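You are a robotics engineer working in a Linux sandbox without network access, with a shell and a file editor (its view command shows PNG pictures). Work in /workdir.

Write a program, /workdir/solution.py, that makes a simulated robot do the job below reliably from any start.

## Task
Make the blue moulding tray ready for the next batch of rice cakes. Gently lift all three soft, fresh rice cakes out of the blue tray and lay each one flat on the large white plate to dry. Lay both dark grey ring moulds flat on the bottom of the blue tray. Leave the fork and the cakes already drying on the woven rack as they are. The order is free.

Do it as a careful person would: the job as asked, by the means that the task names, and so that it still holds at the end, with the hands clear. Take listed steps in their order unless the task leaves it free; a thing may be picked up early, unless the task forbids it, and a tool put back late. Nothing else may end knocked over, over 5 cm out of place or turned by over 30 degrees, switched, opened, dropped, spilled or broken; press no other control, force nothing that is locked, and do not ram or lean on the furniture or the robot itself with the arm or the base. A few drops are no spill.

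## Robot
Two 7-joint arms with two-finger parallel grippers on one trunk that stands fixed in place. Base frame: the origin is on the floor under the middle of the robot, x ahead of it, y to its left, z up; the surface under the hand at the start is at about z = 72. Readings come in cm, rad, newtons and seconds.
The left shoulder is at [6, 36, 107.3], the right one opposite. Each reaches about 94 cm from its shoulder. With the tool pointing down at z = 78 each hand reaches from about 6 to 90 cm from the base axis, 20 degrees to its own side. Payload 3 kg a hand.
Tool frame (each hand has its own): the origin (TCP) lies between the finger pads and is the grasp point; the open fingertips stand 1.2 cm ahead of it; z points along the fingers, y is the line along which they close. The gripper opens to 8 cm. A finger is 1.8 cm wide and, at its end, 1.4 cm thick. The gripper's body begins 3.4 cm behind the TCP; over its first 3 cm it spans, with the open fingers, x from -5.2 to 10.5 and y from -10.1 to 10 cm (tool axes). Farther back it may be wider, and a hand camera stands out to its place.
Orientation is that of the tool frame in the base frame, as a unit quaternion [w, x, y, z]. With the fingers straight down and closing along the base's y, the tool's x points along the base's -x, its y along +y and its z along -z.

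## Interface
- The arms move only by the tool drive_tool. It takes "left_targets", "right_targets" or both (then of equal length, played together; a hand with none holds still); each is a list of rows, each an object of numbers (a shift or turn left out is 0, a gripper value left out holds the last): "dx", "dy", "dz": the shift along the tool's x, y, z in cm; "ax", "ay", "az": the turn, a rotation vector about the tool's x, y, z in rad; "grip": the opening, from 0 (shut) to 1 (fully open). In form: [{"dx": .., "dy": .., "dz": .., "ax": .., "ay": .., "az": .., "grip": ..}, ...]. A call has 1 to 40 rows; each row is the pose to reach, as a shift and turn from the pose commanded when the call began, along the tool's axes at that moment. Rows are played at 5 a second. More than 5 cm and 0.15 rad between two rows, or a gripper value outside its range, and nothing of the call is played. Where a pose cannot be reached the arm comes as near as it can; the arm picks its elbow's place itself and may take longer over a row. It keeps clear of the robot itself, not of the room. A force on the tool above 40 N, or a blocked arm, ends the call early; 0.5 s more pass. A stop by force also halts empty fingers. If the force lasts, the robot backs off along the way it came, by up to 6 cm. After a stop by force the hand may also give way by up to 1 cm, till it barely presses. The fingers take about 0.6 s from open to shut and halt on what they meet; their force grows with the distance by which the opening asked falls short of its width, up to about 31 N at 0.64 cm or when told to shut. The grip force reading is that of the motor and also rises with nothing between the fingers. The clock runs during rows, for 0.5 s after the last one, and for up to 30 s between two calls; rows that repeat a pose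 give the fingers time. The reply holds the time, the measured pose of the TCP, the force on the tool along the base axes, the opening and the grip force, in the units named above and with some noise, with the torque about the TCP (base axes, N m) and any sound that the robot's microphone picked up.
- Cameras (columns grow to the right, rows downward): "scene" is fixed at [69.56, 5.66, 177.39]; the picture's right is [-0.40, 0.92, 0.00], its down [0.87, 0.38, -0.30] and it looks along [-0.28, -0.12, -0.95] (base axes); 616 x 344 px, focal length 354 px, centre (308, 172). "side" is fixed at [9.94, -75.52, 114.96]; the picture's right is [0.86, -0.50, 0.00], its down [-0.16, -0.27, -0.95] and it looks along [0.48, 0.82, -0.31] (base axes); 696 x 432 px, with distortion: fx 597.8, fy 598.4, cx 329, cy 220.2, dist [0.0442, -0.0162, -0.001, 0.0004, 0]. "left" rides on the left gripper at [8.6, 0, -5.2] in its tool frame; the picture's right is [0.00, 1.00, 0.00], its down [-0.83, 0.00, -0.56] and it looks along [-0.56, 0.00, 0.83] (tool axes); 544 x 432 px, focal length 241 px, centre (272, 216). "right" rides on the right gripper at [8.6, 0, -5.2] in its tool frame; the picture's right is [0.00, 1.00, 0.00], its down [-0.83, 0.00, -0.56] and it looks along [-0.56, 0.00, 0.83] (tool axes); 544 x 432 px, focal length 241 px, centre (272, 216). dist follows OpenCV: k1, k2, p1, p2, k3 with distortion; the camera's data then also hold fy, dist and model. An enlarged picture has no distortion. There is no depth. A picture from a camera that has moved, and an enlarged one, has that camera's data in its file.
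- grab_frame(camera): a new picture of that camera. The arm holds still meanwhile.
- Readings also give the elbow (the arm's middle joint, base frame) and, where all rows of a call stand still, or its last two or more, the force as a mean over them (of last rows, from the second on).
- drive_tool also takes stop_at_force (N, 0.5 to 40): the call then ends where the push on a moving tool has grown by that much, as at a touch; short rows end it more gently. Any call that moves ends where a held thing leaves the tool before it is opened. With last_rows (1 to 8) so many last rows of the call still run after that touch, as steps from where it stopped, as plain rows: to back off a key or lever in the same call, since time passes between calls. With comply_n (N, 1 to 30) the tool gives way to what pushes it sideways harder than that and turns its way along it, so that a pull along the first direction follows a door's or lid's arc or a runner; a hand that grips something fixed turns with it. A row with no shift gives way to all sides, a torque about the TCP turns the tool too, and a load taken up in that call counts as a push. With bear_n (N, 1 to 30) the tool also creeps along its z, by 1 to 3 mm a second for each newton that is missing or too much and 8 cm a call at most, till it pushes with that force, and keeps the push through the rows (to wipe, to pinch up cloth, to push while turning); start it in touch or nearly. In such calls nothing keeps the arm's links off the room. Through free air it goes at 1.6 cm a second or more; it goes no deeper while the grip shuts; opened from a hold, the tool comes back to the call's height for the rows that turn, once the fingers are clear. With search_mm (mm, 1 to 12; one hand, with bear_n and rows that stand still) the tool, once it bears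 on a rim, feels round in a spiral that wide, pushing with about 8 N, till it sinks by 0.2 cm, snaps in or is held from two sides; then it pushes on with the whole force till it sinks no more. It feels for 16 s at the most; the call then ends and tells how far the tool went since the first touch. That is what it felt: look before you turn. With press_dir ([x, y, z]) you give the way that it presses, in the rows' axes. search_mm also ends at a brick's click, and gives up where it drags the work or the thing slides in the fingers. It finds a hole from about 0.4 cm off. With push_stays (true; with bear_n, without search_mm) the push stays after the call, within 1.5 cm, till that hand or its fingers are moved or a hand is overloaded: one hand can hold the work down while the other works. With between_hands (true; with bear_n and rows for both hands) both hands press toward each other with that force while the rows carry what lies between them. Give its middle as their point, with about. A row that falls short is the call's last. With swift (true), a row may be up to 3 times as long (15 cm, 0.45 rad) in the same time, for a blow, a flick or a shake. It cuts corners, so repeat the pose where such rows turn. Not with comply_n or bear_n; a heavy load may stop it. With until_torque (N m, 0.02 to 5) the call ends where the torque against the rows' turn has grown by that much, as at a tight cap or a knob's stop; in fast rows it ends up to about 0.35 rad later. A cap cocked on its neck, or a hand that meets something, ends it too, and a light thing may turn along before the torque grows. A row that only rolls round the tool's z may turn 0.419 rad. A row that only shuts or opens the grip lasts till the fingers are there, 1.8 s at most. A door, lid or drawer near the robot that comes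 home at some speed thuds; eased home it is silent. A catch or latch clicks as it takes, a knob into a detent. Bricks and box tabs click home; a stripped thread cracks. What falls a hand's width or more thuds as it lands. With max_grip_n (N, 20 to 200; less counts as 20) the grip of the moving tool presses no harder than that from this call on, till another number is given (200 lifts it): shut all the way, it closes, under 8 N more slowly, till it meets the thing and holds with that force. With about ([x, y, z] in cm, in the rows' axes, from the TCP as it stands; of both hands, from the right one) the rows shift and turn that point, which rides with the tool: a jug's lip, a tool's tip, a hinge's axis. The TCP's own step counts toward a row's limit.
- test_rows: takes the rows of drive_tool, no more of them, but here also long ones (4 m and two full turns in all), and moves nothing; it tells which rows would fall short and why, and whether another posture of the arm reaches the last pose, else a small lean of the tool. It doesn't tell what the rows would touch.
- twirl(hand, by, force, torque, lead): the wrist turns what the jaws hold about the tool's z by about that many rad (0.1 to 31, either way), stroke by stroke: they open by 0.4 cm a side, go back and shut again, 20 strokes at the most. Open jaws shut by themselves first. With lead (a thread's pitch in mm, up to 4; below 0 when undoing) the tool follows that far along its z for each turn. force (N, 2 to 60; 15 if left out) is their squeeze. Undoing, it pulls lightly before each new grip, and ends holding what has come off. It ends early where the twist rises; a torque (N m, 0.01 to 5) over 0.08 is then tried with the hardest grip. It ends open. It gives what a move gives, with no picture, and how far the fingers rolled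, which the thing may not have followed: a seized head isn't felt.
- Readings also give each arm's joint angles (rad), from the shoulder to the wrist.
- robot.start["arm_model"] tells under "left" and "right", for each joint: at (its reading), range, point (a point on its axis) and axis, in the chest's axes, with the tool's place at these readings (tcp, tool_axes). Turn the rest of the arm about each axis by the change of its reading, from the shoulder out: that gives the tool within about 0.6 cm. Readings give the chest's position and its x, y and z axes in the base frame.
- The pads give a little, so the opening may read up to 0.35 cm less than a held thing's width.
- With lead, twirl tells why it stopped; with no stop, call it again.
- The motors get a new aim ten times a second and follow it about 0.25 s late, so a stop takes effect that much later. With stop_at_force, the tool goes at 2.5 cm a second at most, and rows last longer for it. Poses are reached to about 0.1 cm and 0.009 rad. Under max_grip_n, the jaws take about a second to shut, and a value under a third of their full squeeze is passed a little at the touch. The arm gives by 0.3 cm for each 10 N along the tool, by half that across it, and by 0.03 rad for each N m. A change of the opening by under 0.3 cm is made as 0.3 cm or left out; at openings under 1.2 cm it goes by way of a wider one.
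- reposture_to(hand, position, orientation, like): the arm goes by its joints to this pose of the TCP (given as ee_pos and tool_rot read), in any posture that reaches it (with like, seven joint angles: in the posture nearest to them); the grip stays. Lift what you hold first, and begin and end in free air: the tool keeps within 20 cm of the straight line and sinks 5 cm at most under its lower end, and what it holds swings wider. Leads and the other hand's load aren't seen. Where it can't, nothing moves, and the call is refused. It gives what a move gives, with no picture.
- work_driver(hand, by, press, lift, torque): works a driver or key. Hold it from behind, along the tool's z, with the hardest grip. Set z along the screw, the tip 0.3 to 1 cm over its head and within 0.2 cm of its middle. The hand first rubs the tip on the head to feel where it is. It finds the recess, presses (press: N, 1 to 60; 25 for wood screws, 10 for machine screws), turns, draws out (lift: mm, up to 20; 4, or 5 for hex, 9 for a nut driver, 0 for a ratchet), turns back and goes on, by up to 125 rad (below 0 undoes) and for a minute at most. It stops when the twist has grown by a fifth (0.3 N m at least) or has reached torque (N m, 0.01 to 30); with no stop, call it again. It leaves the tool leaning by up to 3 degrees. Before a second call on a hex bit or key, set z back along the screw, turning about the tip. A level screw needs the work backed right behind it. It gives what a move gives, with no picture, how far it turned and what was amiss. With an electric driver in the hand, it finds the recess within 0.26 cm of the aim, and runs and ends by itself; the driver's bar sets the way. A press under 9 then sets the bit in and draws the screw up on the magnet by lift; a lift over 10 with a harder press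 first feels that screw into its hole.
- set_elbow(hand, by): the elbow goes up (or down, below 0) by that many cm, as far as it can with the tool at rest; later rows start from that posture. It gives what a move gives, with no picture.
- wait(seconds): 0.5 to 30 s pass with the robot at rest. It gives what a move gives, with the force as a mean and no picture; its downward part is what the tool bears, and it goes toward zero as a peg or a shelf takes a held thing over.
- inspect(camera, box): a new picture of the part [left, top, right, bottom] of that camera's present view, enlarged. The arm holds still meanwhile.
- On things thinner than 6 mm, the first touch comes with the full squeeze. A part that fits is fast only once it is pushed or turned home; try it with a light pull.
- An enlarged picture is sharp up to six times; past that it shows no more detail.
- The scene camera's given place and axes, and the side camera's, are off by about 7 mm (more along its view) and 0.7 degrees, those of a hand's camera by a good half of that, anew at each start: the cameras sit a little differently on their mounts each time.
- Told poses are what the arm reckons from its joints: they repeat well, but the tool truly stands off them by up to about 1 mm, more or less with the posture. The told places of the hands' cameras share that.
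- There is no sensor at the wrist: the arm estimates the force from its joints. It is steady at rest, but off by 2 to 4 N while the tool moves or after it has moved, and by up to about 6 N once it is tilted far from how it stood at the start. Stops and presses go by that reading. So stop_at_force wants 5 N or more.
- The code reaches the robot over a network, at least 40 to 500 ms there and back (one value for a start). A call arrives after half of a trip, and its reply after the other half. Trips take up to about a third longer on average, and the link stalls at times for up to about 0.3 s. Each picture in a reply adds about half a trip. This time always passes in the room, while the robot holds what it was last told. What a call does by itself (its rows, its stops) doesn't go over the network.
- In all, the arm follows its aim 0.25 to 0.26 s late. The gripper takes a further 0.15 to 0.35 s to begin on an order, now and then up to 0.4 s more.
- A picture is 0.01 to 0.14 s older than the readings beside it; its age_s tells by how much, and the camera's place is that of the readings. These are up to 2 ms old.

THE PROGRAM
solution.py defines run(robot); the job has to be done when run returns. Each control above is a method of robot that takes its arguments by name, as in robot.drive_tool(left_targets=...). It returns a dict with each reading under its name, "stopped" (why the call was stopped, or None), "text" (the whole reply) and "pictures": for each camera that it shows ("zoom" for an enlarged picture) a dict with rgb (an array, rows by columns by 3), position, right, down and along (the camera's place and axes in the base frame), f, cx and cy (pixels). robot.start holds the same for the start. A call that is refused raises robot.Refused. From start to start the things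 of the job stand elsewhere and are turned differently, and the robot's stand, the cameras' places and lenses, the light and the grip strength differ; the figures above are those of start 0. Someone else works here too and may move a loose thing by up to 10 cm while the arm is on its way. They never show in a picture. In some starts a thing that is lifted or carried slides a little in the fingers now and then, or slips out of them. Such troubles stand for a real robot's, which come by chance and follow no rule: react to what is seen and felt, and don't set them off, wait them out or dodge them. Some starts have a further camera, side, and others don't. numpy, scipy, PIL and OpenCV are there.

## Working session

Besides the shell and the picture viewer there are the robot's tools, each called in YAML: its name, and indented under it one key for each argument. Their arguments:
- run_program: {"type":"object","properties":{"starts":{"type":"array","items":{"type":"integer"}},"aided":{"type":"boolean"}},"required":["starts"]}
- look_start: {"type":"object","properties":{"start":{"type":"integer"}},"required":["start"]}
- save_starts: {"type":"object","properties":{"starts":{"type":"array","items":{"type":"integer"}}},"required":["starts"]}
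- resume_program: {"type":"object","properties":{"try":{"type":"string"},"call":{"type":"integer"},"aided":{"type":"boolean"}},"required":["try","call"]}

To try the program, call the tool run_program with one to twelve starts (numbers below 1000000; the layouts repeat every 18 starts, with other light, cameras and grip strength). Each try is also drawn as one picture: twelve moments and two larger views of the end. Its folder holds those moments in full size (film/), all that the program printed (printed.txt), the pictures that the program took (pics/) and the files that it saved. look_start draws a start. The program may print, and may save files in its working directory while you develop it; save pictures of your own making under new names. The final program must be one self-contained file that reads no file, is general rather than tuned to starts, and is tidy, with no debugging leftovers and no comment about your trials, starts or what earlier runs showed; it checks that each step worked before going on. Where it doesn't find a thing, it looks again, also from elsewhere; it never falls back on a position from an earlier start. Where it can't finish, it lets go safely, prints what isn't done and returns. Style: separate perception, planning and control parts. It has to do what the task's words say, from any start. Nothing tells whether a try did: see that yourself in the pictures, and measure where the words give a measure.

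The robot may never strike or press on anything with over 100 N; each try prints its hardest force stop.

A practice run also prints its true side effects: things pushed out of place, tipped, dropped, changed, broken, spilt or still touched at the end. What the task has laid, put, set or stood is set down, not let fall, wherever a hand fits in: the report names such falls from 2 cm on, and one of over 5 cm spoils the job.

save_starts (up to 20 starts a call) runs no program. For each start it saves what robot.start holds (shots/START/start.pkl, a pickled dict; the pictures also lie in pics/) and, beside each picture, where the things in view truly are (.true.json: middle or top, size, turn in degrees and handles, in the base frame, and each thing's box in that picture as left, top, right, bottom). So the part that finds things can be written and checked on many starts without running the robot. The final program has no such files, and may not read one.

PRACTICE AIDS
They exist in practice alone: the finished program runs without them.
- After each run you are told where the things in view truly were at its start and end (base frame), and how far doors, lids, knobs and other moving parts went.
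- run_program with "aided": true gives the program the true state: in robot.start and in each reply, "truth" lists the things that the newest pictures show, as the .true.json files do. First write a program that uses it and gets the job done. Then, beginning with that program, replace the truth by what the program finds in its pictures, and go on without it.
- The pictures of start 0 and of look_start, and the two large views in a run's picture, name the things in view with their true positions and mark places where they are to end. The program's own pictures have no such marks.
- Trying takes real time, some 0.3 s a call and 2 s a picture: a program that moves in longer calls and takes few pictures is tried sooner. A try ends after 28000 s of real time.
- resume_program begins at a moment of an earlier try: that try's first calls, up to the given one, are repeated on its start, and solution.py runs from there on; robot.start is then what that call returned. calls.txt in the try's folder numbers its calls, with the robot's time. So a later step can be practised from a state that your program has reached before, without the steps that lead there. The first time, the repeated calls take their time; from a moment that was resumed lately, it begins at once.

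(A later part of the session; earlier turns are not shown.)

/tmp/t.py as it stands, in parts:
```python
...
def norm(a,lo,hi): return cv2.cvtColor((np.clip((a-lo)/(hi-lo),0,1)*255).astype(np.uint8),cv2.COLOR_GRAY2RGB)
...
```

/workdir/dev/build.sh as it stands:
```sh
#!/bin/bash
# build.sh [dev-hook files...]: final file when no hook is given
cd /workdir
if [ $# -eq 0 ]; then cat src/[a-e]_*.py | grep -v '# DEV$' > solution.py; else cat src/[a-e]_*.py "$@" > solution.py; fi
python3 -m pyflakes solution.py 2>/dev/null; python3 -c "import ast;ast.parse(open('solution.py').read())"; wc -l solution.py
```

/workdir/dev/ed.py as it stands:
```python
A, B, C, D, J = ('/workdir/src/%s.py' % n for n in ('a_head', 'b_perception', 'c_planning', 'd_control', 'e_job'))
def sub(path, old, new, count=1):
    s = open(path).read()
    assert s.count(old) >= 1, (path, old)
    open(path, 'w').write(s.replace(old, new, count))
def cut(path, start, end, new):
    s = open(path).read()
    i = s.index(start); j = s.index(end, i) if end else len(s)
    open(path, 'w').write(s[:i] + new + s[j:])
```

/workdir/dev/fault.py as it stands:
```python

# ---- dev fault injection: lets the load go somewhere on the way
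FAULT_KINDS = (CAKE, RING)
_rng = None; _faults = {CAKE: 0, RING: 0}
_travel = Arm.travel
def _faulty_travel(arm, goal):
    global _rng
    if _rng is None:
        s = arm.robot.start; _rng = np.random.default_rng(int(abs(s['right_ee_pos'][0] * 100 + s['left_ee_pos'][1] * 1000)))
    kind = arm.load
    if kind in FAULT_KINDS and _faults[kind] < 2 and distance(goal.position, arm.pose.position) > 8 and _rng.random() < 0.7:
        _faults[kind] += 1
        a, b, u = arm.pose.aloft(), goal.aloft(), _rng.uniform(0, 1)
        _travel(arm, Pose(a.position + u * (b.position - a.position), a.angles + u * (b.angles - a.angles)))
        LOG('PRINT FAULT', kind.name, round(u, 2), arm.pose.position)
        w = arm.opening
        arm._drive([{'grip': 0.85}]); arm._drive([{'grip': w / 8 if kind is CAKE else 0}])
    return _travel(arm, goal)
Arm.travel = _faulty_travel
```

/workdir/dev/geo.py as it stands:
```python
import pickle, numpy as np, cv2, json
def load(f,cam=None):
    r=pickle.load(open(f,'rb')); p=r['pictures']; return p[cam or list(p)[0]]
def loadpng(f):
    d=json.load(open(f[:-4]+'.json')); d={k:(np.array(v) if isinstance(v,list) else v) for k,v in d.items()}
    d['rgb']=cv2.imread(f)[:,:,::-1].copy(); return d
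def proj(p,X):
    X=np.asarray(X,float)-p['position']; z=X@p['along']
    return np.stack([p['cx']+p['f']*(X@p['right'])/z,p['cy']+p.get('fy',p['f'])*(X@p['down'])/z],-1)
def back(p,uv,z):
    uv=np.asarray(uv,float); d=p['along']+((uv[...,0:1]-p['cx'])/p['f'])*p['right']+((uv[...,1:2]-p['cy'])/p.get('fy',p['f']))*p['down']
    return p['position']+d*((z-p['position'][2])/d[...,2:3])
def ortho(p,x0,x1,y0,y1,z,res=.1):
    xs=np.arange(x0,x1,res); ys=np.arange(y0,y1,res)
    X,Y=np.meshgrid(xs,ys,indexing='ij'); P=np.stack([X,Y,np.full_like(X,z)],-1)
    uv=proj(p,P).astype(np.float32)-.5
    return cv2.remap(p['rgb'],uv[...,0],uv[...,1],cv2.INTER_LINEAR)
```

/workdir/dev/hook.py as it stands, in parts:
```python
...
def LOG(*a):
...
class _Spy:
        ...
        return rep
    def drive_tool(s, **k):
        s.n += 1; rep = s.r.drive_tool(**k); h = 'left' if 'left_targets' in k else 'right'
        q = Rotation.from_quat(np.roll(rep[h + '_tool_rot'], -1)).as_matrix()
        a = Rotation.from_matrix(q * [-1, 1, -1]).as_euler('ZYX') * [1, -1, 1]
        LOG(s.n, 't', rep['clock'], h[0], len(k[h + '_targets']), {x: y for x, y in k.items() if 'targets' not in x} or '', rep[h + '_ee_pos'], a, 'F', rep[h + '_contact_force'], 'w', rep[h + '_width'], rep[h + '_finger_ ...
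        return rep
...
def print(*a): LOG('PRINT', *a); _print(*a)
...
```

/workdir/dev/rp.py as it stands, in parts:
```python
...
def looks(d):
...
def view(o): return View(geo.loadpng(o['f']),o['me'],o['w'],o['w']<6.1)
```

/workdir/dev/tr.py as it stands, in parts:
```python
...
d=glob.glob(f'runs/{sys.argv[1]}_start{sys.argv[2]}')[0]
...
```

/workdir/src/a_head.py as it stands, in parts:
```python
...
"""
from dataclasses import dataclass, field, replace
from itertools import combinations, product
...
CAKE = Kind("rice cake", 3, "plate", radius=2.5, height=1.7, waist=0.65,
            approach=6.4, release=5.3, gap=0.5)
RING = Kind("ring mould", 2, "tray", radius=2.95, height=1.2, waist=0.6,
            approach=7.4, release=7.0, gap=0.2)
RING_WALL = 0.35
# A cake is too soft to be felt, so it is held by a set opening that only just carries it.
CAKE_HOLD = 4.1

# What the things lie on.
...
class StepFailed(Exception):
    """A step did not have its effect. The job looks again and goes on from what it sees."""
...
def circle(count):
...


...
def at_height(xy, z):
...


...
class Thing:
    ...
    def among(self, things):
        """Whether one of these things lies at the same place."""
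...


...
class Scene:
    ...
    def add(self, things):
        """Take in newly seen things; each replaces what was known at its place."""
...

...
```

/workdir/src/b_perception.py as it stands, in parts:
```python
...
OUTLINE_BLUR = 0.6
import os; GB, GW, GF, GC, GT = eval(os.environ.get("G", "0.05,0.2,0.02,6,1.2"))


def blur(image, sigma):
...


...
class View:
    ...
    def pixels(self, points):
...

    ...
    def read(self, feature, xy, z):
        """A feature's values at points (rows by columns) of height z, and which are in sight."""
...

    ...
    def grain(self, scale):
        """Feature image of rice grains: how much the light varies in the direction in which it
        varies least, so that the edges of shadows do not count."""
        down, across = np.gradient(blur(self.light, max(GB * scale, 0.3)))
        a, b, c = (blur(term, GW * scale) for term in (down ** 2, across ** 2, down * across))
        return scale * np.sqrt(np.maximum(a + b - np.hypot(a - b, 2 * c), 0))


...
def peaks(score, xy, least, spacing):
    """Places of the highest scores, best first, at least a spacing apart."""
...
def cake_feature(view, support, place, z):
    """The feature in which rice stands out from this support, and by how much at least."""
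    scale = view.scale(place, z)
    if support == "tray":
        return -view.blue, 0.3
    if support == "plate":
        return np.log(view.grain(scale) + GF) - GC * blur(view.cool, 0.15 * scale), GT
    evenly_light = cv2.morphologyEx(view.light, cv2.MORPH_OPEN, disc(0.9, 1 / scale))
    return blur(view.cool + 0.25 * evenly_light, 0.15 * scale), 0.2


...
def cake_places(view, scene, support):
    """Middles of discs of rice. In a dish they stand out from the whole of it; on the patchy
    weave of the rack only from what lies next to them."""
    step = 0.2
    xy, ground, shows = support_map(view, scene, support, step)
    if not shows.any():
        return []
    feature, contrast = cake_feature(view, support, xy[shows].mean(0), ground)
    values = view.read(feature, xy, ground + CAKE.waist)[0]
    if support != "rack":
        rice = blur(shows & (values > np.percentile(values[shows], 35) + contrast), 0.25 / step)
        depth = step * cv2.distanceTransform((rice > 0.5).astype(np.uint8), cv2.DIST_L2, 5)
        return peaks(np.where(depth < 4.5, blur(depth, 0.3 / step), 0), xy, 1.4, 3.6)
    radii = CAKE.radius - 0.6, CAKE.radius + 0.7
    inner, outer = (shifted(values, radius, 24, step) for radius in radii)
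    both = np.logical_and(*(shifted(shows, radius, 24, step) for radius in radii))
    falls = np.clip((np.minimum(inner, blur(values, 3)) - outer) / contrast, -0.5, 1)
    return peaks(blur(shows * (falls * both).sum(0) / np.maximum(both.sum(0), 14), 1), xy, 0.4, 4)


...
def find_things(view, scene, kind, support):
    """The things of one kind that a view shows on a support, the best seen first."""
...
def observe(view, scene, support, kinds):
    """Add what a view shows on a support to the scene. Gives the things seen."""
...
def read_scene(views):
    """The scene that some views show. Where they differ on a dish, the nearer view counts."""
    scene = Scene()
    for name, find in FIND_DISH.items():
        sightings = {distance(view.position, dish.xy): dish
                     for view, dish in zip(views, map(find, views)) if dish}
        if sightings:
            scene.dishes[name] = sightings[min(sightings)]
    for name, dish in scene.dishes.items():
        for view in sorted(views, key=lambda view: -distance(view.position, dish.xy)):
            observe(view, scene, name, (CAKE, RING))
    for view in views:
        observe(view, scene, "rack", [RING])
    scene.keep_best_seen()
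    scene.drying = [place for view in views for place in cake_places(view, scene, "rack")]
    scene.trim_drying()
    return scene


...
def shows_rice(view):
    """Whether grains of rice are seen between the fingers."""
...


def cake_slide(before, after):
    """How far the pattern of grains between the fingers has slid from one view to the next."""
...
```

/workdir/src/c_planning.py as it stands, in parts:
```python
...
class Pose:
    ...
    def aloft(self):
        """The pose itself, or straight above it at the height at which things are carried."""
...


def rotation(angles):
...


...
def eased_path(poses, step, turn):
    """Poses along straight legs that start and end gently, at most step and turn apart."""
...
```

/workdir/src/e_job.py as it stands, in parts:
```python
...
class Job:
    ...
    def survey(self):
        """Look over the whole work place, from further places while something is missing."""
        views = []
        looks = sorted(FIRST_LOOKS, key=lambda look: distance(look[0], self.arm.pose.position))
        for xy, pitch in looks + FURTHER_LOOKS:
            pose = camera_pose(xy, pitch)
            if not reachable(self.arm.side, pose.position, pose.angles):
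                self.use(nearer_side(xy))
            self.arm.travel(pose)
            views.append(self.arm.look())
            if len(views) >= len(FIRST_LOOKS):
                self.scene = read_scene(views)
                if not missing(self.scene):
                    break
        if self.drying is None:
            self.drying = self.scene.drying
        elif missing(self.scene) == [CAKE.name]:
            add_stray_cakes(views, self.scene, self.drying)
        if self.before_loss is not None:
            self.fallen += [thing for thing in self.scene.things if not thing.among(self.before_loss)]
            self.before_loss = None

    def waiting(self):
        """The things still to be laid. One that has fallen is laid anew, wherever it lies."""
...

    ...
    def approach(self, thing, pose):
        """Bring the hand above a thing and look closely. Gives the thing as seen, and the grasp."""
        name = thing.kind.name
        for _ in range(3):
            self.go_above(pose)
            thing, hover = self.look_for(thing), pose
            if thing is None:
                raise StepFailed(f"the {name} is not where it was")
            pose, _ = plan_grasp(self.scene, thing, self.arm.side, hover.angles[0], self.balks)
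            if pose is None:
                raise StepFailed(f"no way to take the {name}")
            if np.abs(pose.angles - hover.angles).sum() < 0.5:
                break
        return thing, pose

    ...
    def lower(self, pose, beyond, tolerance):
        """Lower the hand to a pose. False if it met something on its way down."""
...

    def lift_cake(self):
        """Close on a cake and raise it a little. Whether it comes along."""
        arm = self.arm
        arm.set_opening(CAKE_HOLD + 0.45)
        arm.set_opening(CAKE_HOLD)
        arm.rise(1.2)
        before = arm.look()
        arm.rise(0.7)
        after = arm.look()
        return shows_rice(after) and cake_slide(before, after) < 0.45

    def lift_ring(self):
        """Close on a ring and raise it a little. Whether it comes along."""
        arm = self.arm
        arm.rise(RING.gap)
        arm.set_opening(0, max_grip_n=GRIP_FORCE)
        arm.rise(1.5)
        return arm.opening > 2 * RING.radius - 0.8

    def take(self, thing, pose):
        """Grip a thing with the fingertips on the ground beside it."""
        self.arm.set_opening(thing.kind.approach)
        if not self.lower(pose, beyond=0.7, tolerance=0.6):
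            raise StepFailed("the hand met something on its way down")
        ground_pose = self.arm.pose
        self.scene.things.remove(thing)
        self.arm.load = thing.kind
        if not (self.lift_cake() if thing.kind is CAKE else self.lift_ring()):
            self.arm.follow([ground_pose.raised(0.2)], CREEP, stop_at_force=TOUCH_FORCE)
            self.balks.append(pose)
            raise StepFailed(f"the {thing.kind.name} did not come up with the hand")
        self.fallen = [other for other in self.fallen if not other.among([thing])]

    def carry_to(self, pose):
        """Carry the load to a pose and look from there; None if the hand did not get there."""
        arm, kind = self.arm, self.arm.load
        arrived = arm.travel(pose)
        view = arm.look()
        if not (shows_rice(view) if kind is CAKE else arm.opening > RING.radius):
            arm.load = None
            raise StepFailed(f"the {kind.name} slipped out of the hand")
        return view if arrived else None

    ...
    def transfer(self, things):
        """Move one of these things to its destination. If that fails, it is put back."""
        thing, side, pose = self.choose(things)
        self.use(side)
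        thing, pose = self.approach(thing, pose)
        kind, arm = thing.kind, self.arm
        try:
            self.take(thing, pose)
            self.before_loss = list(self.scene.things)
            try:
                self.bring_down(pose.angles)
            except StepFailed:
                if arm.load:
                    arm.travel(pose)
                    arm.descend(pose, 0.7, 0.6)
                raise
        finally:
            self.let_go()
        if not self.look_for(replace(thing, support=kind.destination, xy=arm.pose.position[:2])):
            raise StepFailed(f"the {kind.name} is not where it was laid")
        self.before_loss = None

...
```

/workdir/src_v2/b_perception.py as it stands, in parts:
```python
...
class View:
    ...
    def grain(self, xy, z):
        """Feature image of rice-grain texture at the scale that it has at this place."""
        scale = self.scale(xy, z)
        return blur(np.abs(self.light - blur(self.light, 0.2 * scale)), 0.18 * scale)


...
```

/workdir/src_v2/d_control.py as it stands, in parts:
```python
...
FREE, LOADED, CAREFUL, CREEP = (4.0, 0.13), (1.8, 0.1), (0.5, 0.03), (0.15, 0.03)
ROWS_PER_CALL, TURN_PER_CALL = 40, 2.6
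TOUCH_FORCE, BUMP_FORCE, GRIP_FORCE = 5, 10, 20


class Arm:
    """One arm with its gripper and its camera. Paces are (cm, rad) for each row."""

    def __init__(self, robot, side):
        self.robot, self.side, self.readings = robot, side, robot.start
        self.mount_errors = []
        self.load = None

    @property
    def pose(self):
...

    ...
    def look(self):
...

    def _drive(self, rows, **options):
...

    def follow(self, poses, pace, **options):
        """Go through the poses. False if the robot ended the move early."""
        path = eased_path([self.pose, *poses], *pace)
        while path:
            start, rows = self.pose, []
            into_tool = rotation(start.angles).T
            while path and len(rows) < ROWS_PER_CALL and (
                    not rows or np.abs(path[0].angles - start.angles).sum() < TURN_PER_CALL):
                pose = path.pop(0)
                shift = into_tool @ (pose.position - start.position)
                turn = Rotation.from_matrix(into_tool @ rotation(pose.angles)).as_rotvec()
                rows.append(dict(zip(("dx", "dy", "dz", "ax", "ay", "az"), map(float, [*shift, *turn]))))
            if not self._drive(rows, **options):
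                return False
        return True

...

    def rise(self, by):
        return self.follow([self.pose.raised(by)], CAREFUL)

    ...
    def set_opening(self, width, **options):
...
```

```bash
cd /workdir && cat > /tmp/e1.py <<'E'
exec(open('/workdir/dev/ed.py').read())
sub(B,'import os; GB, GW, GF, GC, GT = eval(os.environ.get("G", "0.05,0.2,0.02,6,1.2"))\n','')
sub(B,'max(GB * scale, 0.3)','0.05 * scale'); sub(B,'GW * scale','0.2 * scale')
sub(B,'+ GF) - GC * blur(view.cool, 0.15 * scale), GT','+ 0.02) - 6 * blur(view.cool, 0.15 * scale), 1.2')
sub(B,'''    for view in views:
        observe(view, scene, "rack", [RING])
''','''    rings = [ring for view in views for ring in find_things(view, scene, RING, "rack")]
    for ring in sorted(rings, key=lambda ring: ring.match):
        scene.add([ring])
''')
E
python3 /tmp/e1.py;  OMP_NUM_THREADS=1 python3 dev/ev_scene.py;  SUP=plate OMP_NUM_THREADS=1 python3 dev/ev_cakes.py
```

```text
123 surveys; missing [] 
 not well []
 drying near ring [('010_start36', 30, [array([73.67, 13.2 ])]), ('010_start36', 58, [array([73.79, 13.41])]), ('010_start36', 83, [array([73.69, 13.17])]), ('010_start36', 107, [array([73.27, 13.15])]), ('011_start42', 5, [array([73.7 ,  3.69])]), ('011_start42', 31, [array([73.61,  3.72]), array([73.34,  3.41])]), ('011_start42', 85, [array([73.71,  3.63]), array([73.31,  3.33])])]
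   ('rice cake', 'plate') 244 [0.29 0.5  0.79 1.02] [0.6  0.71 0.79 0.89]
   ('rice cake', 'tray') 125 [0.22 0.45 0.6  0.8 ] [0.98 0.98 1.   1.  ]
   ('ring mould', 'rack') 182 [0.3  0.57 0.96 0.98] [0.85 0.85 0.98 1.  ]
   ('ring mould', 'tray') 64 [0.18 0.26 0.35 0.36] [0.96 0.97 1.   1.  ]
85.12293338775635
('plate', 'far') hit 457 miss 7 FP 4 err [0.32 0.61 1.02 1.3 ] match [0.65 0.75 0.88]
    miss 011_start43:108[72.6 -8.9] s1.0 011_start43:154[ 77.7 -11.9] s1.1 011_start43:200[ 77.7 -11.9] s1.1 011_start44:84[77.8 -4.9] s1.1 011_start44:129[77.8 -4.9] s1.1 012_start49:104[72.9 -5.3] s1.0
    FP 011_start42:85[ 69.74 -15.11] m0.69 011_start43:108[ 74.03 -11.65] m0.71 011_start44:29[ 82.69 -13.93] m0.60 011_start45:109[69.4  -4.83] m0.60
('plate', 'near') hit 123 miss 0 FP 1 err [0.26 0.44 0.63 0.72] match [0.81 0.88 0.96]
    miss
    FP 012_start52:85[74.24 -6.2 ] m0.60
23.375027894973755
```

```bash
cd /workdir && cat > /tmp/v1.py <<'E'
exec(open('/workdir/dev/rp.py').read())
rows=[]
for r,s,ns in (('010',36,(28,30)),('011',42,(29,31))):
    L={o['n']:o for o in looks(f'/workdir/runs/{r}_start{s}')}; vs=[view(L[n]) for n in ns]; sc=read_scene(vs); ims=[]
    for v in vs:
        im=np.ascontiguousarray(v.picture['rgb'][...,::-1])
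        for p in cake_places(v,sc,'rack'):
            cv2.polylines(im,[v.pixels(at_height(p+2.5*circle(20),72.7)).astype(np.int32)],True,(0,0,255),1)
        ims.append(im)
    rows.append(np.hstack(ims))
cv2.imwrite('/tmp/o.png',cv2.resize(np.vstack(rows),None,fx=1.3,fy=1.3))
E
python3 /tmp/v1.py
```

```text
(no output)
```

View /tmp/o.png

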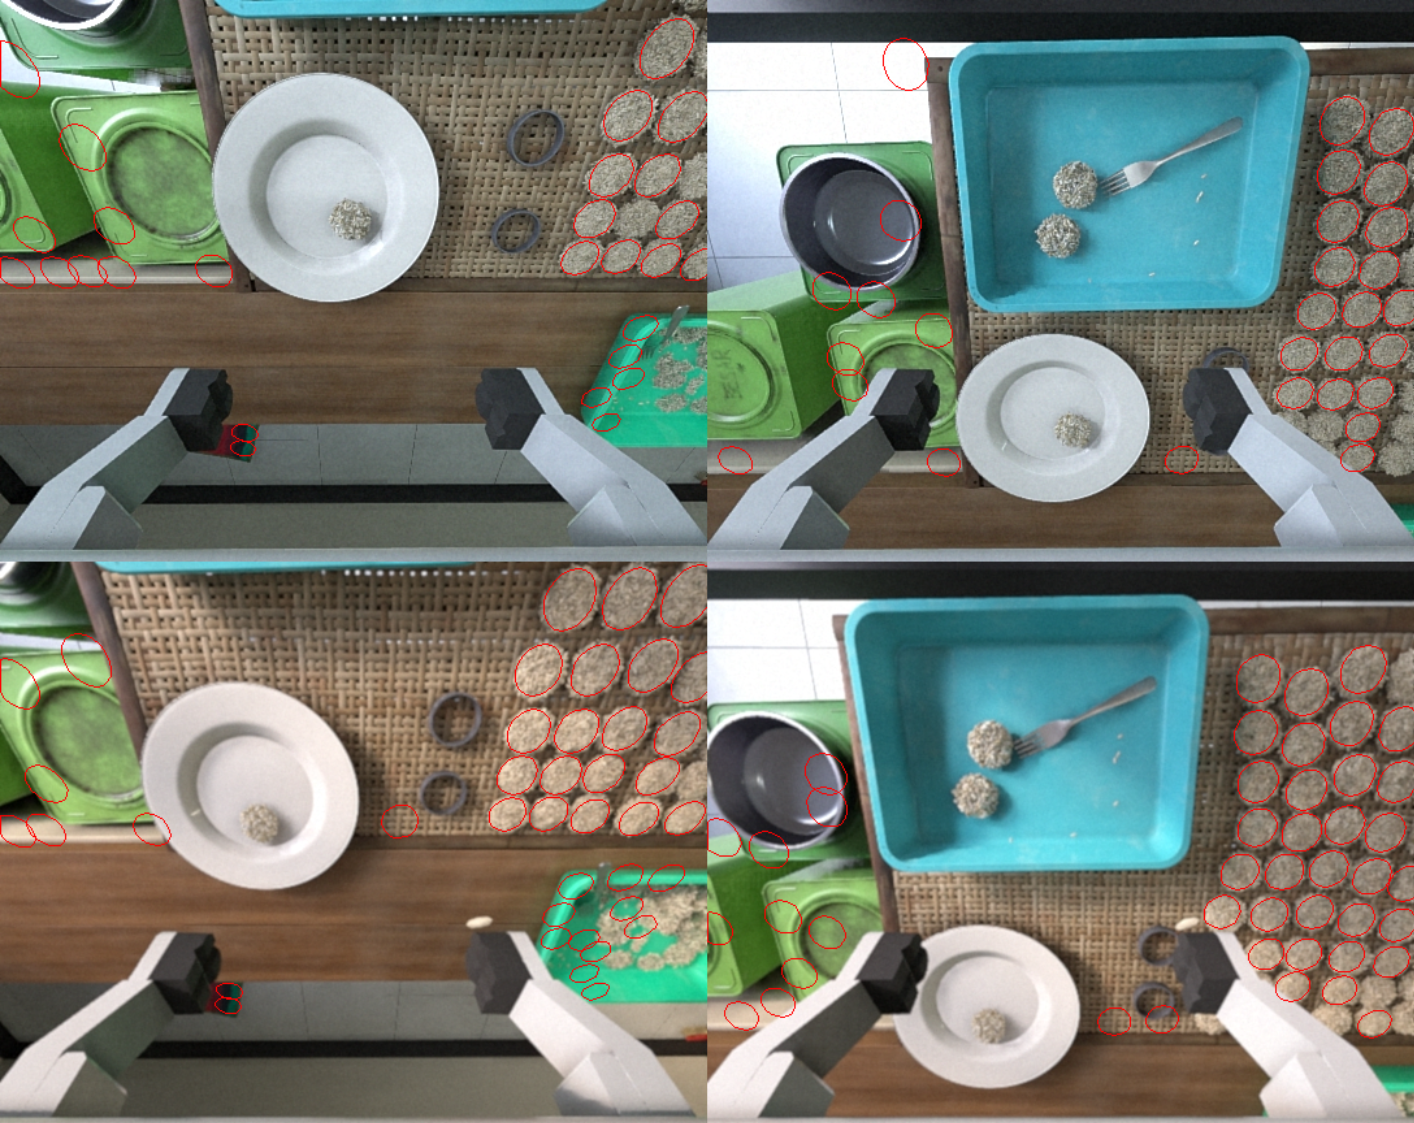

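```bash
cd /workdir && cat > /tmp/e1.py <<'E'
exec(open('/workdir/dev/ed.py').read())
sub(B,'''    return peaks(blur(shows * (falls * both).sum(0) / np.maximum(both.sum(0), 14), 1), xy, 0.4, 4)
''','''    score = shows * (falls * both).sum(0) / np.maximum(both.sum(0), 14)
    return peaks(blur(score, 1), xy, 0.48, 4)
''')
sub(A,'''# A cake is too soft to be felt, so it is held by a set opening that only just carries it.
CAKE_HOLD = 4.1
''','''# A cake is too soft to be felt, so it is held by a set opening that only just carries it,
# or by a narrower one if it stays behind.
CAKE_HOLDS = (4.05, 3.7)
''')
cut(D,'    def follow(self','    def rise(','''    def is_at(self, pose):
        return (np.linalg.norm(self.pose.position - pose.position) < 1.0
                and np.abs(self.pose.angles - pose.angles).sum() < 0.1)

    def follow(self, poses, pace, **options):
        """Go through the poses. False if the hand was stopped or fell short."""
        path = eased_path([self.pose, *poses], *pace)
        while path:
            start, leg = self.pose, [path.pop(0)]
            while (path and len(leg) < ROWS_PER_CALL
                   and np.abs(path[0].angles - start.angles).sum() < TURN_PER_CALL):
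                leg.append(path.pop(0))
            if not (self._drive([tool_row(start, pose) for pose in leg], **options)
                    and self.is_at(leg[-1])):
                return False
        return True

    def travel(self, goal):
        """Go to a pose in free air, over all that stands on the work top. Whether it got there."""
        return self.follow([self.pose.aloft(), goal.aloft()], LOADED if self.load else FREE)

    def unwind(self):
        """If the arm has wound itself up, take a posture like its first. For free air only."""
        first, now = (readings[f"{self.side}_joint angles"]
                      for readings in (self.robot.start, self.readings))
        if np.abs(np.subtract(now, first))[:3].max() > WOUND_UP:
            with suppress(self.robot.Refused):
                self.readings = self.robot.reposture_to(
                    hand=self.side, position=self.readings[f"{self.side}_ee_pos"],
                    orientation=self.readings[f"{self.side}_tool_rot"], like=first)

''')
sub(D,'''GRIP_FORCE = 5, 10, 20
''','''GRIP_FORCE = 5, 10, 20
WOUND_UP = 1.5


def tool_row(start, pose):
    """A pose as a shift and a turn along the tool's axes at the start."""
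    into_tool = rotation(start.angles).T
    shift = into_tool @ (pose.position - start.position)
    turn = Rotation.from_matrix(into_tool @ rotation(pose.angles)).as_rotvec()
    return dict(zip(("dx", "dy", "dz", "ax", "ay", "az"), map(float, [*shift, *turn])))
''')
sub(A,'from dataclasses','from contextlib import suppress\nfrom dataclasses')
sub(J,'''            self.arm.travel(pose)
            views.append(self.arm.look())
''','''            self.arm.travel(pose)
            views.append(self.arm.look())
            self.arm.unwind()
''')
sub(J,'''            if thing is None:
                raise StepFailed(f"the {name} is not where it was")
''','''            if thing is None:
                self.balks.append(hover)
                raise StepFailed(f"the {name} is not where it was")
''')
cut(J,'    def lift_cake(self','    def carry_to(','''    def lift_cake(self):
        """Close on a cake and raise it a little. Whether it comes along; if not, the hand ends
        where it began."""
        arm, start = self.arm, self.arm.pose
        arm.set_opening(CAKE_HOLDS[0] + 0.45)
        for hold in CAKE_HOLDS:
            arm.set_opening(hold)
            arm.rise(1.2)
            before = arm.look()
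            arm.rise(0.7)
            after = arm.look()
            if shows_rice(after) and cake_slide(before, after) < 0.45:
                return True
            arm.follow([start], CREEP, stop_at_force=TOUCH_FORCE)
        return False

    def lift_ring(self):
        """Close on a ring and raise it a little. Whether it comes along; if not, the hand ends
        where it closed."""
        arm = self.arm
        arm.rise(RING.gap)
        arm.set_opening(0, max_grip_n=GRIP_FORCE)
        start = arm.pose
        arm.rise(1.5)
        if arm.opening > 2 * RING.radius - 0.8:
            return True
        arm.follow([start], CREEP, stop_at_force=TOUCH_FORCE)
        return False

    def take(self, thing, pose):
        """Grip a thing with the fingertips on the ground beside it."""
        self.arm.set_opening(thing.kind.approach)
        if not self.lower(pose, beyond=0.7, tolerance=0.6):
            raise StepFailed("the hand met something on its way down")
        self.scene.things.remove(thing)
        self.arm.load = thing.kind
        if not (self.lift_cake() if thing.kind is CAKE else self.lift_ring()):
            self.balks.append(pose)
            raise StepFailed(f"the {thing.kind.name} did not come up with the hand")
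        self.fallen = [other for other in self.fallen if not other.among([thing])]

''')
sub(J,'''        kind, arm = thing.kind, self.arm
        try:
''','''        if thing not in self.waiting():
            return
        kind, arm = thing.kind, self.arm
        try:
''')
sub('/workdir/dev/hook.py','''    def drive_tool(s, **k):''','''    def reposture_to(s, **k):
        s.n += 1; h = k['hand']
        try: rep = s.r.reposture_to(**k)
        except s.Refused as e:
            LOG(s.n, 'PRINT reposture refused', e); raise
        LOG('PRINT', s.n, 'reposture', rep['clock'], rep[h + '_ee_pos'], 'J', np.array(rep[h + '_joint angles']), rep['stopped']); return rep
    def drive_tool(s, **k):''')
E
python3 /tmp/e1.py; dev/build.sh dev/hook.py; grep -n "PRINT" runs/012_start49/log.txt; grep -n -B14 -A3 "did not come" runs/012_start49/log.txt | cut -c1-200; cat dev/exp_a.py
```

```text
1275 solution.py
37:PRINT Looking again: the rice cake did not come up with the hand.
241:PRINT Done: the cakes lie on the plate and the rings in the tray.
23-11 t 23.6 r 16 {'stop_at_force': 5} [32.24, -4.03, 73.86] [ 0.61  0.   -0.  ] F [-0.4, -1.3, 1.7] w 6.4 0.0 stopped in row 11 (right hand): the force on the tool changed by as much as was asked; th
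24-12 t 24.6 r 1  [32.26, -4.14, 73.85] [ 0.61  0.   -0.  ] F [0.1, -0.5, 0.8] w 4.51 0.5  
25-13 t 26.2 r 1  [32.26, -4.14, 73.85] [ 0.61  0.   -0.  ] F [0.1, -0.5, 0.8] w 4.12 0.1  
26-14 t 28.0 r 6  [32.19, -4.09, 75.06] [ 0.61  0.   -0.  ] F [0.4, -0.4, -0.9] w 4.12 0.1  
27-15 LOOK right [('fresh', [32.1, -4.3, 73.3]), ('dinne', [76.2, -8.3, 73.4]), ('fresh', [30.1, -10.4, 73.3]), ('fresh', [41.0, -9.3, 73.2]), ('ring ', [50.9, 16.9, 72.6]), ('blue ', [37.7, -4.6, 72.
28-16 t 29.9 r 5  [32.26, -4.09, 75.77] [ 0.61  0.   -0.  ] F [-0.2, -0.4, -1.7] w 4.12 0.1  
29-17 LOOK right [('fresh', [32.1, -4.3, 73.3]), ('dinne', [76.2, -8.3, 73.4]), ('fresh', [30.1, -10.4, 73.3]), ('fresh', [41.0, -9.3, 73.2]), ('ring ', [50.9, 16.9, 72.6]), ('blue ', [37.7, -4.6, 72.
30-grain 0.0557
31-NCC 0.92 [-16   1]
32-18 t 33.8 r 15 {'stop_at_force': 5} [32.18, -4.09, 74.08] [ 0.61  0.   -0.  ] F [0.4, -0.5, 1.7] w 4.12 0.0  
33-19 t 35.0 r 1  [32.18, -4.09, 74.08] [ 0.61  0.   -0.  ] F [0.4, -0.5, 1.7] w 5.32 0.1  
34-20 t 37.5 r 9  [32.18, -4.08, 76.55] [ 0.61  0.   -0.  ] F [1.0, -0.1, -1.0] w 5.32 0.0  
35-21 t 39.4 r 6  [32.21, -4.09, 80.75] [ 0.61  0.   -0.  ] F [1.3, 0.0, -0.3] w 5.32 0.0  
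36-22 t 40.6 r 1  [32.2, -4.09, 80.75] [ 0.61  0.   -0.  ] F [1.2, -0.1, -0.3] w 8.0 0.0  
37:PRINT Looking again: the rice cake did not come up with the hand.
38-23 t 43.5 r 11  [41.38, -5.12, 104.15] [-0.01 -0.35  0.  ] F [-0.8, 0.6, 0.3] w 8.0 0.1  
39-24 LOOK right [('fresh', [32.1, -4.3, 73.3]), ('dinne', [76.2, -8.3, 73.4]), ('fresh', [30.1, -10.4, 73.3]), ('fresh', [41.0, -9.3, 73.2]), ('ring ', [50.9, 16.9, 72.6]), ('blue ', [37.7, -4.6, 72.
40-   measure_mount_error (array([-0.13, -0.01, -0.04]), np.float64(0.48676252365112305)) cpu 0.1
import numpy as np
def run(robot):
    def cake(rep):
        p=np.array(robot.start['right_ee_pos'])
        t=min((x for x in rep['truth'] if x['name'].startswith('fresh')),key=lambda x:np.linalg.norm(np.array(x['centre'])[:2]-p[:2]))
        return t['centre'],t.get('size'),t.get('corners')
    def drive(rows,**k):
        r=robot.drive_tool(right_targets=rows,**k); print('  ',r['right_ee_pos'],r['right_width'],r['right_finger_force']); return r
    print(cake(robot.grab_frame(camera='right')))
    for w in (4.55,4.1,3.75,3.4):
        drive([{'grip':w/8}])
        if w>4.5: continue
        print(w,cake(robot.grab_frame(camera='right')))
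        drive([{'dz':-z} for z in (0.1,0.35,0.7,1.0,1.2)])
        print(' up',cake(robot.grab_frame(camera='right')))
        drive([{'dz':z} for z in (0.1,0.35,0.7,1.0,1.2)])
    drive([{'grip':1}])
    drive([{'dz':-z} for z in (1,2,4,6,8)])
    print(cake(robot.grab_frame(camera='right')))
```

```bash
cd /workdir && dev/build.sh dev/hook.py dev/fault.py
```

```text
1294 solution.py
```

run_program:
  starts: [58,49,61]
  aided: true

```text
start 58: the program ran to its end; ended at 499 s after 256 calls; force stops 0; side effects: none; picture: runs/019_start58/film.png
truly, at the start (base frame, cm): fresh rice cake middle [38.3, -3.2, 73.0]; dinner plate middle [76.9, -5.1, 73.4], turned -105.0 degrees; fresh rice cake middle [44.4, -5.2, 73.0]; fresh rice cake middle [43.7, 5.1, 73.0]; ring mould middle [59.6, 18.1, 72.6], turned -129.0 degrees; blue tray top [38.9, 2.0, 72.3], turned -89.0 degrees; ring mould middle [77.4, 18.0, 72.6], turned -71.0 degrees; drying rice cake middle [60.7, 28.1, 72.7], turned 67.0 degrees; drying rice cake middle [54.4, 29.3, 72.7], turned -82.0 degrees; drying rice cake middle [60.6, 34.0, 72.7], turned -154.0 degrees; drying rice cake middle [54.2, 35.0, 72.7], turned 144.0 degrees; drying rice cake middle [67.0, 28.6, 72.7], turned 154.0 degrees; drying rice cake middle [48.5, 30.5, 72.8], turned 43.0 degrees; drying rice cake middle [67.1, 34.2, 72.7], turned -110.0 degrees; drying rice cake middle [49.0, 36.1, 72.7], turned -156.0 degrees; drying rice cake middle [60.3, 40.2, 72.7], turned -164.0 degrees
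truly, at the end (base frame, cm): fresh rice cake middle [76.8, -1.6, 73.4]; dinner plate middle [76.9, -5.1, 73.4], turned -104.0 degrees; fresh rice cake middle [75.0, -8.5, 73.4]; fresh rice cake middle [81.0, -6.3, 73.6]; ring mould middle [44.0, -2.9, 72.9], turned -137.0 degrees; blue tray top [39.1, 2.3, 72.3], turned -89.0 degrees; ring mould middle [43.9, 7.2, 72.9], turned -71.0 degrees; drying rice cake middle [42.6, 47.1, 72.7], turned -136.0 degrees; drying rice cake middle [49.0, 46.9, 72.7], turned -128.0 degrees; drying rice cake middle [41.9, 41.4, 72.7], turned -90.0 degrees; drying rice cake middle [48.4, 41.4, 72.7], turned 30.0 degrees; drying rice cake middle [43.1, 53.2, 72.7], turned -101.0 degrees; drying rice cake middle [36.3, 45.8, 72.8], turned -41.0 degrees; drying rice cake middle [49.2, 52.9, 72.7], turned 74.0 degrees; drying rice cake middle [43.6, 35.9, 72.7], turned -108.0 degrees; drying rice cake middle [49.0, 36.1, 72.7], turned -156.0 degrees
Looking again: the rice cake is not where it was laid.
Looking again: the rice cake is not where it was laid.
Looking again: the rice cake did not come up with the hand.
Looking again: the ring mould slipped out of the hand.
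Done: the cakes lie on the plate and the rings in the tray.

start 49: the program ran to its end; ended at 635 s after 280 calls; force stops 0; side effects: ring was dropped, not set down; fresh rice cake was let fall 4 cm into its place; ring mould was let fall 5 cm into its place; ring mould was let fall 6 cm into its place; picture: runs/019_start49/film.png
truly, at the start (base frame, cm): fresh rice cake middle [32.1, -4.2, 73.3]; dinner plate middle [76.2, -8.3, 73.4], turned 105.0 degrees; fresh rice cake middle [30.1, -10.3, 73.3]; fresh rice cake middle [40.9, -9.2, 73.2]; ring mould middle [50.9, 16.9, 72.6], turned -179.0 degrees; blue tray top [37.7, -4.5, 72.5], turned -177.0 degrees; ring mould middle [67.2, 14.0, 72.6], turned 80.0 degrees; drying rice cake middle [67.0, 23.6, 72.7], turned 154.0 degrees; drying rice cake middle [60.7, 23.1, 72.7], turned 67.0 degrees; drying rice cake middle [72.4, 23.7, 72.8], turned -113.0 degrees; drying rice cake middle [67.1, 29.2, 72.7], turned -110.0 degrees; drying rice cake middle [60.6, 29.0, 72.7], turned -154.0 degrees; drying rice cake middle [54.4, 24.3, 72.7], turned -82.0 degrees; drying rice cake middle [72.3, 28.9, 72.8], turned -97.0 degrees; drying rice cake middle [77.7, 23.7, 72.8], turned 64.0 degrees; drying rice cake middle [54.2, 30.0, 72.7], turned 144.0 degrees
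truly, at the end (base frame, cm): fresh rice cake middle [79.5, -8.2, 73.5]; dinner plate middle [76.1, -8.3, 73.4], turned 105.0 degrees; fresh rice cake middle [74.6, -5.5, 73.4]; fresh rice cake middle [74.1, -11.6, 73.4]; ring mould middle [46.1, 2.9, 73.6], turned 176.0 degrees; blue tray top [37.7, -4.5, 72.5], turned -177.0 degrees; ring mould middle [45.9, 4.9, 74.3], turned 85.0 degrees; drying rice cake middle [43.1, 48.2, 72.7], turned -101.0 degrees; drying rice cake middle [42.6, 42.1, 72.7], turned -136.0 degrees; drying rice cake middle [49.2, 47.9, 72.7], turned 74.0 degrees; drying rice cake middle [49.0, 41.9, 72.7], turned -128.0 degrees; drying rice cake middle [37.0, 47.1, 72.7], turned -151.0 degrees; drying rice cake middle [47.7, 53.6, 72.8], turned 8.0 degrees; drying rice cake middle [41.4, 53.5, 72.7], turned 80.0 degrees; drying rice cake middle [48.4, 36.4, 72.7], turned 30.0 degrees; drying rice cake middle [41.9, 36.4, 72.7], turned -90.0 degrees
Looking again: the rice cake is not where it was laid.
Looking again: the rice cake is not where it was laid.
Looking again: the ring mould slipped out of the hand.
Looking again: the ring mould slipped out of the hand.
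Looking again: the rice cake is not where it was.
Looking again: the rice cake is not where it was.
Looking again: the rice cake is not where it was.
Looking again: the rice cake is not where it was.
Not done: ring mould not found; a rice cake does not lie well in the plate.

start 61: the program ran to its end; ended at 1058 s after 354 calls; force stops 0; side effects: fresh cake was dropped, not set down; fresh cake was dropped, not set down; ring was dropped, not set down; fresh rice cake was let fall 7 cm into its place; fresh rice cake was let fall 7 cm into its place; ring mould was let fall 6 cm into its place; picture: runs/019_start61/film.png
truly, at the start (base frame, cm): fresh rice cake middle [34.8, -12.6, 73.0]; dinner plate middle [74.4, -12.3, 73.5], turned 6.0 degrees; fresh rice cake middle [40.9, -14.5, 73.0]; fresh rice cake middle [40.0, -4.1, 73.0]; ring mould middle [54.3, -1.3, 72.6], turned -174.0 degrees; blue tray top [35.2, -7.3, 72.3], turned -88.0 degrees; ring mould middle [71.8, 10.6, 72.6], turned -89.0 degrees; drying rice cake middle [62.0, 18.6, 72.7], turned 154.0 degrees; drying rice cake middle [62.1, 24.2, 72.7], turned -110.0 degrees; drying rice cake middle [67.4, 18.7, 72.8], turned -113.0 degrees; drying rice cake middle [67.3, 23.9, 72.8], turned -97.0 degrees; drying rice cake middle [55.7, 18.1, 72.7], turned 67.0 degrees; drying rice cake middle [55.6, 24.0, 72.7], turned -154.0 degrees; drying rice cake middle [62.0, 29.6, 72.7], turned -11.0 degrees; drying rice cake middle [67.3, 29.2, 72.8], turned 6.0 degrees; drying rice cake middle [72.7, 18.7, 72.8], turned 64.0 degrees
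truly, at the end (base frame, cm): fresh rice cake middle [74.5, -12.4, 73.5]; dinner plate middle [74.4, -12.3, 73.5], turned 6.0 degrees; fresh rice cake middle [41.0, -13.8, 73.0]; fresh rice cake middle [53.4, -6.7, 72.7]; ring mould middle [39.9, -1.6, 72.9], turned -84.0 degrees; blue tray top [35.3, -6.7, 72.3], turned -88.0 degrees; ring mould middle [30.2, -14.6, 72.9], turned -87.0 degrees; drying rice cake middle [44.2, 42.9, 72.7], turned 74.0 degrees; drying rice cake middle [42.7, 48.6, 72.8], turned 8.0 degrees; drying rice cake middle [49.1, 48.5, 72.8], turned -76.0 degrees; drying rice cake middle [50.9, 42.8, 72.7], turned -121.0 degrees; drying rice cake middle [38.1, 43.2, 72.7], turned -101.0 degrees; drying rice cake middle [44.0, 36.9, 72.7], turned -128.0 degrees; drying rice cake middle [43.4, 53.9, 72.7], turned -162.0 degrees; drying rice cake middle [36.4, 48.6, 72.7], turned 80.0 degrees; drying rice cake middle [50.0, 36.6, 72.8], turned 173.0 degrees
Looking again: the rice cake slipped out of the hand.
Looking again: the rice cake slipped out of the hand.
Looking again: no free place in reach for a rice cake.
Looking again: no free place in reach for a rice cake.
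Looking again: no free place in reach for a rice cake.
Looking again: no free place in reach for a rice cake.
Looking again: no free place in reach for a rice cake.
Looking again: no free place in reach for a rice cake.
Looking again: no free place in reach for a rice cake.
Looking again: the ring mould slipped out of the hand.
Looking again: the ring mould slipped out of the hand.
Not done: a rice cake does not lie well in the plate; a rice cake does not lie well in the plate.
```

```bash
cd /workdir && grep -h "PRINT" runs/019_start*/log.txt | cut -c1-170; python3 - <<'E'
import glob,re,numpy as np
np.set_printoptions(precision=2,suppress=True)
for f in sorted(glob.glob('/workdir/runs/019_start*/log.txt')):
    for h in 'lr':
        J=np.array([[float(x) for x in m.group(1).split()] for l in open(f) if (m:=re.search(r' t [\d.]+ %s .* J \[(.*?)\]'%h,l))])
        if len(J): print(f[14:26],h,J.min(0),J.max(0))
E
python3 dev/tr.py 019 49 0 140 | cut -c1-200
```

```text
PRINT FAULT rice cake 0.31 [51.01 -7.89 80.83]
PRINT Looking again: the rice cake is not where it was laid.
PRINT FAULT rice cake 0.98 [72.16 -5.28 80.63]
PRINT Looking again: the rice cake is not where it was laid.
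PRINT FAULT ring mould 0.56 [46.38  2.12 80.78]
PRINT Looking again: the ring mould slipped out of the hand.
PRINT FAULT ring mould 0.54 [46.18  3.87 80.8 ]
PRINT Looking again: the ring mould slipped out of the hand.
PRINT Looking again: the rice cake is not where it was.
PRINT Looking again: the rice cake is not where it was.
PRINT Looking again: the rice cake is not where it was.
PRINT Looking again: the rice cake is not where it was.
PRINT Not done: ring mould not found; a rice cake does not lie well in the plate.
PRINT FAULT rice cake 0.58 [62.93  1.17 80.75]
PRINT Looking again: the rice cake is not where it was laid.
PRINT FAULT rice cake 0.44 [68.11  0.06 80.78]
PRINT Looking again: the rice cake is not where it was laid.
PRINT Looking again: the rice cake did not come up with the hand.
PRINT FAULT ring mould 0.34 [66.41 10.88 80.89]
PRINT Looking again: the ring mould slipped out of the hand.
PRINT Done: the cakes lie on the plate and the rings in the tray.
PRINT FAULT rice cake 0.35 [53.15 -7.02 80.82]
PRINT Looking again: the rice cake slipped out of the hand.
PRINT FAULT rice cake 0.92 [ 74.51 -12.43  80.95]
PRINT Looking again: the rice cake slipped out of the hand.
PRINT Looking again: no free place in reach for a rice cake.
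PRINT Looking again: no free place in reach for a rice cake.
PRINT Looking again: no free place in reach for a rice cake.
PRINT Looking again: no free place in reach for a rice cake.
PRINT Looking again: no free place in reach for a rice cake.
PRINT Looking again: no free place in reach for a rice cake.
PRINT Looking again: no free place in reach for a rice cake.
PRINT FAULT ring mould 0.91 [ 36.42 -14.99  80.9 ]
PRINT Looking again: the ring mould slipped out of the hand.
PRINT FAULT ring mould 0.74 [43.45 -1.69 80.84]
PRINT Looking again: the ring mould slipped out of the hand.
PRINT 263 reposture 794.0 [41.5, -4.98, 104.16] J [ 0.33 -0.03  0.31  2.15  0.22  1.32  0.55] None
PRINT 277 reposture 835.2 [67.42, 14.12, 105.49] J [0.3  0.45 0.03 1.45 0.05 1.42 0.32] None
PRINT Not done: a rice cake does not lie well in the plate; a rice cake does not lie well in the plate.
019_start49/ l [-0.06 -0.56 -0.73  1.35 -0.41  0.23 -0.87] [1.02 0.84 0.2  2.57 0.42 1.64 0.84]
019_start49/ r [-0.13 -0.44 -0.24  0.79 -0.42 -0.01 -0.54] [0.81 1.31 0.46 2.85 0.38 1.36 1.95]
019_start58/ l [-0.05 -0.46 -0.41  1.25 -0.21  0.2  -0.16] [0.82 1.09 0.25 2.57 0.23 1.58 1.08]
019_start58/ r [-0.04 -0.45 -0.34  0.75 -0.53  0.18 -1.99] [1.03 1.34 0.35 2.57 0.36 1.36 1.72]
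019_start61/ l [-0.08 -0.77 -2.1   1.33 -0.67  0.57 -1.77] [2.73 1.   0.3  2.57 0.63 1.72 0.72]
019_start61/ r [-0.19 -1.4  -1.99  1.21 -1.68 -0.06 -0.85] [2.86 1.   0.54 2.94 0.44 1.51 2.  ]
3 LOOK fr[32.1, -4.2, 73.3] di[76.2, -8.3, 73.4] fr[30.1, -10.3, 73.3] fr[40.9, -9.2, 73.2] ri[50.9, 16.9, 72.6] bl[37.7, -4.5, 72.5] ri[67.2, 14.0, 72.6]
5 LOOK fo[43.5, -0.6, 73.0]
5 scene ric/tr[ 29.91 -10.39]1.0 ric/tr[40.67 -9.13]1.0 ric/tr[31.97 -4.25]1.0
7  observe tray [( rice , tray , [ 30.12 -10.36] , 1.0), ( rice , tray , [32.22 -4.11] , 0.98), ( rice , tray , [40.87 -9.11] , 0.69)] 477
11 down [32.23, -4.11, 73.83] [ 0.6  -0.    0.01] F [0.5, -1.0, 2.7] w 6.4 0.0 J [ 0.69  0.46   STOP
15 LOOK fr[32.1, -4.2, 74.3]
17 LOOK fr[32.1, -4.2, 75.0]
17 grain 0.1331
17 NCC 0.98 [-1  0]
19 LOOK fr[79.5, -8.3, 80.1]
19 grain 0.1294
19    plate_stays (np.True_
19  observe plate [] 477
22 down [79.67, -8.16, 74.48] [ 0. -0. -0.] F [-0.3, -1.1, 2.5] w 4.03 0.1 J [ 0.33  1.31  0.08 
27 LOOK fr[79.5, -8.2, 73.5]
27  observe plate [( rice , plate , [79.76 -8.06] , 1.0)] 477
31 scene ric/tr[ 29.9 -10.38]1.0 ric/tr[40.65 -9.12]1.0 ric/pl[79.55 -8.12]0.98
33  observe tray [( rice , tray , [ 29.69 -10.56] , 1.0), ( rice , tray , [40.79 -9.13] , 1.0)] 486
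37 down [40.82, -9.17, 73.74] [-1.05 -0.01 -0.  ] F [0.6, -1.5, 1.7] w 6.4 0.0 J [ 0.61  0.48   STOP
41 LOOK fr[40.8, -9.2, 74.1]
43 LOOK fr[40.8, -9.2, 74.8]
43 grain 0.0932
43 NCC 0.94 [-2  0]
44 PRINT FAULT rice cake 0.31 [51.01 -7.89 80.83]
48 LOOK fr[51.1, -8.1, 73.0]
48 grain 0.0237
48    plate_stays (np.True_
48  observe plate [] 486
51 down [74.09, -4.99, 74.49] [-1.05  0.01  0.01] F [0.5, -1.4, 2.8] w 4.02 0.0 J [ 0.43  1.09  
56  observe plate [( rice , plate , [79.57 -8.29] , 0.92)] 486
56 PRINT Looking again: the rice cake is not where it was laid.
60 scene ric/tr[ 29.92 -10.36]1.0 ric/tr[50.85 -7.95]1.0 ric/pl[79.47 -8.04]0.94
62  observe tray [( rice , tray , [ 30.14 -10.49] , 0.98), ( rice , tray , [51.29 -7.96] , 0.67)] 637
66 down [30.21, -10.39, 73.88] [-0.91 -0.   -0.02] F [-0.1, -0.3, 1.7] w 6.4 0.9 J [ 0.79  0.39 STOP
71 LOOK fr[30.0, -10.3, 74.2]
73 LOOK fr[30.0, -10.3, 74.8]
73 grain 0.1208
73 NCC 0.93 [-2  0]
74 PRINT FAULT rice cake 0.98 [72.16 -5.28 80.63]
78 LOOK fr[72.1, -5.1, 73.4]
78 grain 0.0209
78    plate_stays (np.True_
78  observe plate [( rice , plate , [71.91 -4.95] , 0.73)] 637
81 down [74.06, -11.36, 74.61] [ 1.05  0.   -0.02] F [0.2, -0.5, 1.2] w 4.0 0.0 J [ 0.16  1.02  
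86  observe plate [( rice , plate , [79.92 -7.59] , 0.92), ( rice , plate , [72. -4.97] , 0.85)] 637
86 PRINT Looking again: the rice cake is not where it was laid.
90 scene ric/tr[50.9 -7.95]0.98 ric/pl[71.75 -5.06]0.92 ric/pl[79.48 -8.08]0.9
92  observe tray [( rice , tray , [50.98 -7.85] , 0.94)] 514
96 down [51.0, -7.79, 73.65] [ 0.    0.01 -0.02] F [0.4, -1.3, 2.0] w 6.4 0.0 J [ 0.45  0.61  0 STOP
100 LOOK fr[51.1, -8.0, 74.1]
102 LOOK fr[51.1, -8.0, 74.6]
102 grain 0.1647
102 NCC 0.95 [-2  0]
104 LOOK fr[74.2, -11.5, 79.8]
104 grain 0.1224
104    plate_stays (np.True_
104  observe plate [] 514
107 down [74.03, -11.42, 74.6] [ 1.05 -0.   -0.02] F [1.3, -1.0, 2.9] w 4.04 0.5 J [ 0.14  1.02 
112 LOOK fr[74.1, -11.6, 73.4]
112  observe plate [( rice , plate , [ 73.88 -11.49] , 1.0), ( rice , plate , [79.78 -7.82] , 0.96), ( rice , plate , [72.12 -5.06] , 0.85)] 514
116 scene ric/pl[ 73.86 -11.83]0.83 ric/pl[71.68 -4.79]0.79 ric/pl[79.45 -8.05]0.75
118  observe plate [( rice , plate , [79.6 -8.29] , 0.94), ( rice , plate , [ 73.98 -11.87] , 0.88), ( rice , plate , [71.87 -4.94] , 0.83)] 551
122 down [72.15, -5.14, 74.23] [-0.75 -0.5  -0.  ] F [-0.2, -1.1, 2.8] w 6.4 0.0 J [0.21 1.25 0 STOP
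126 LOOK fr[72.1, -5.2, 74.2]
128 LOOK fr[72.1, -5.2, 74.8]
128 grain 0.1237
128 NCC 0.96 [0 0]
130 LOOK fr[74.4, -5.5, 79.5]
130 grain 0.1115
130    plate_stays (np.True_
130  observe plate [] 551
133 down [74.55, -5.52, 74.82] [-0.9  -0.5   0.01] F [-0.5, 0.0, 2.4] w 4.0 0.2 J [0.2  1.29 0. 
138 LOOK fr[74.6, -5.5, 73.4]
138  observe plate [( rice , plate , [79.62 -8.26] , 0.83), ( rice , plate , [74.37 -5.05] , 0.83), ( rice , plate , [ 74.09 -11.53] , 0.67)] 551
```

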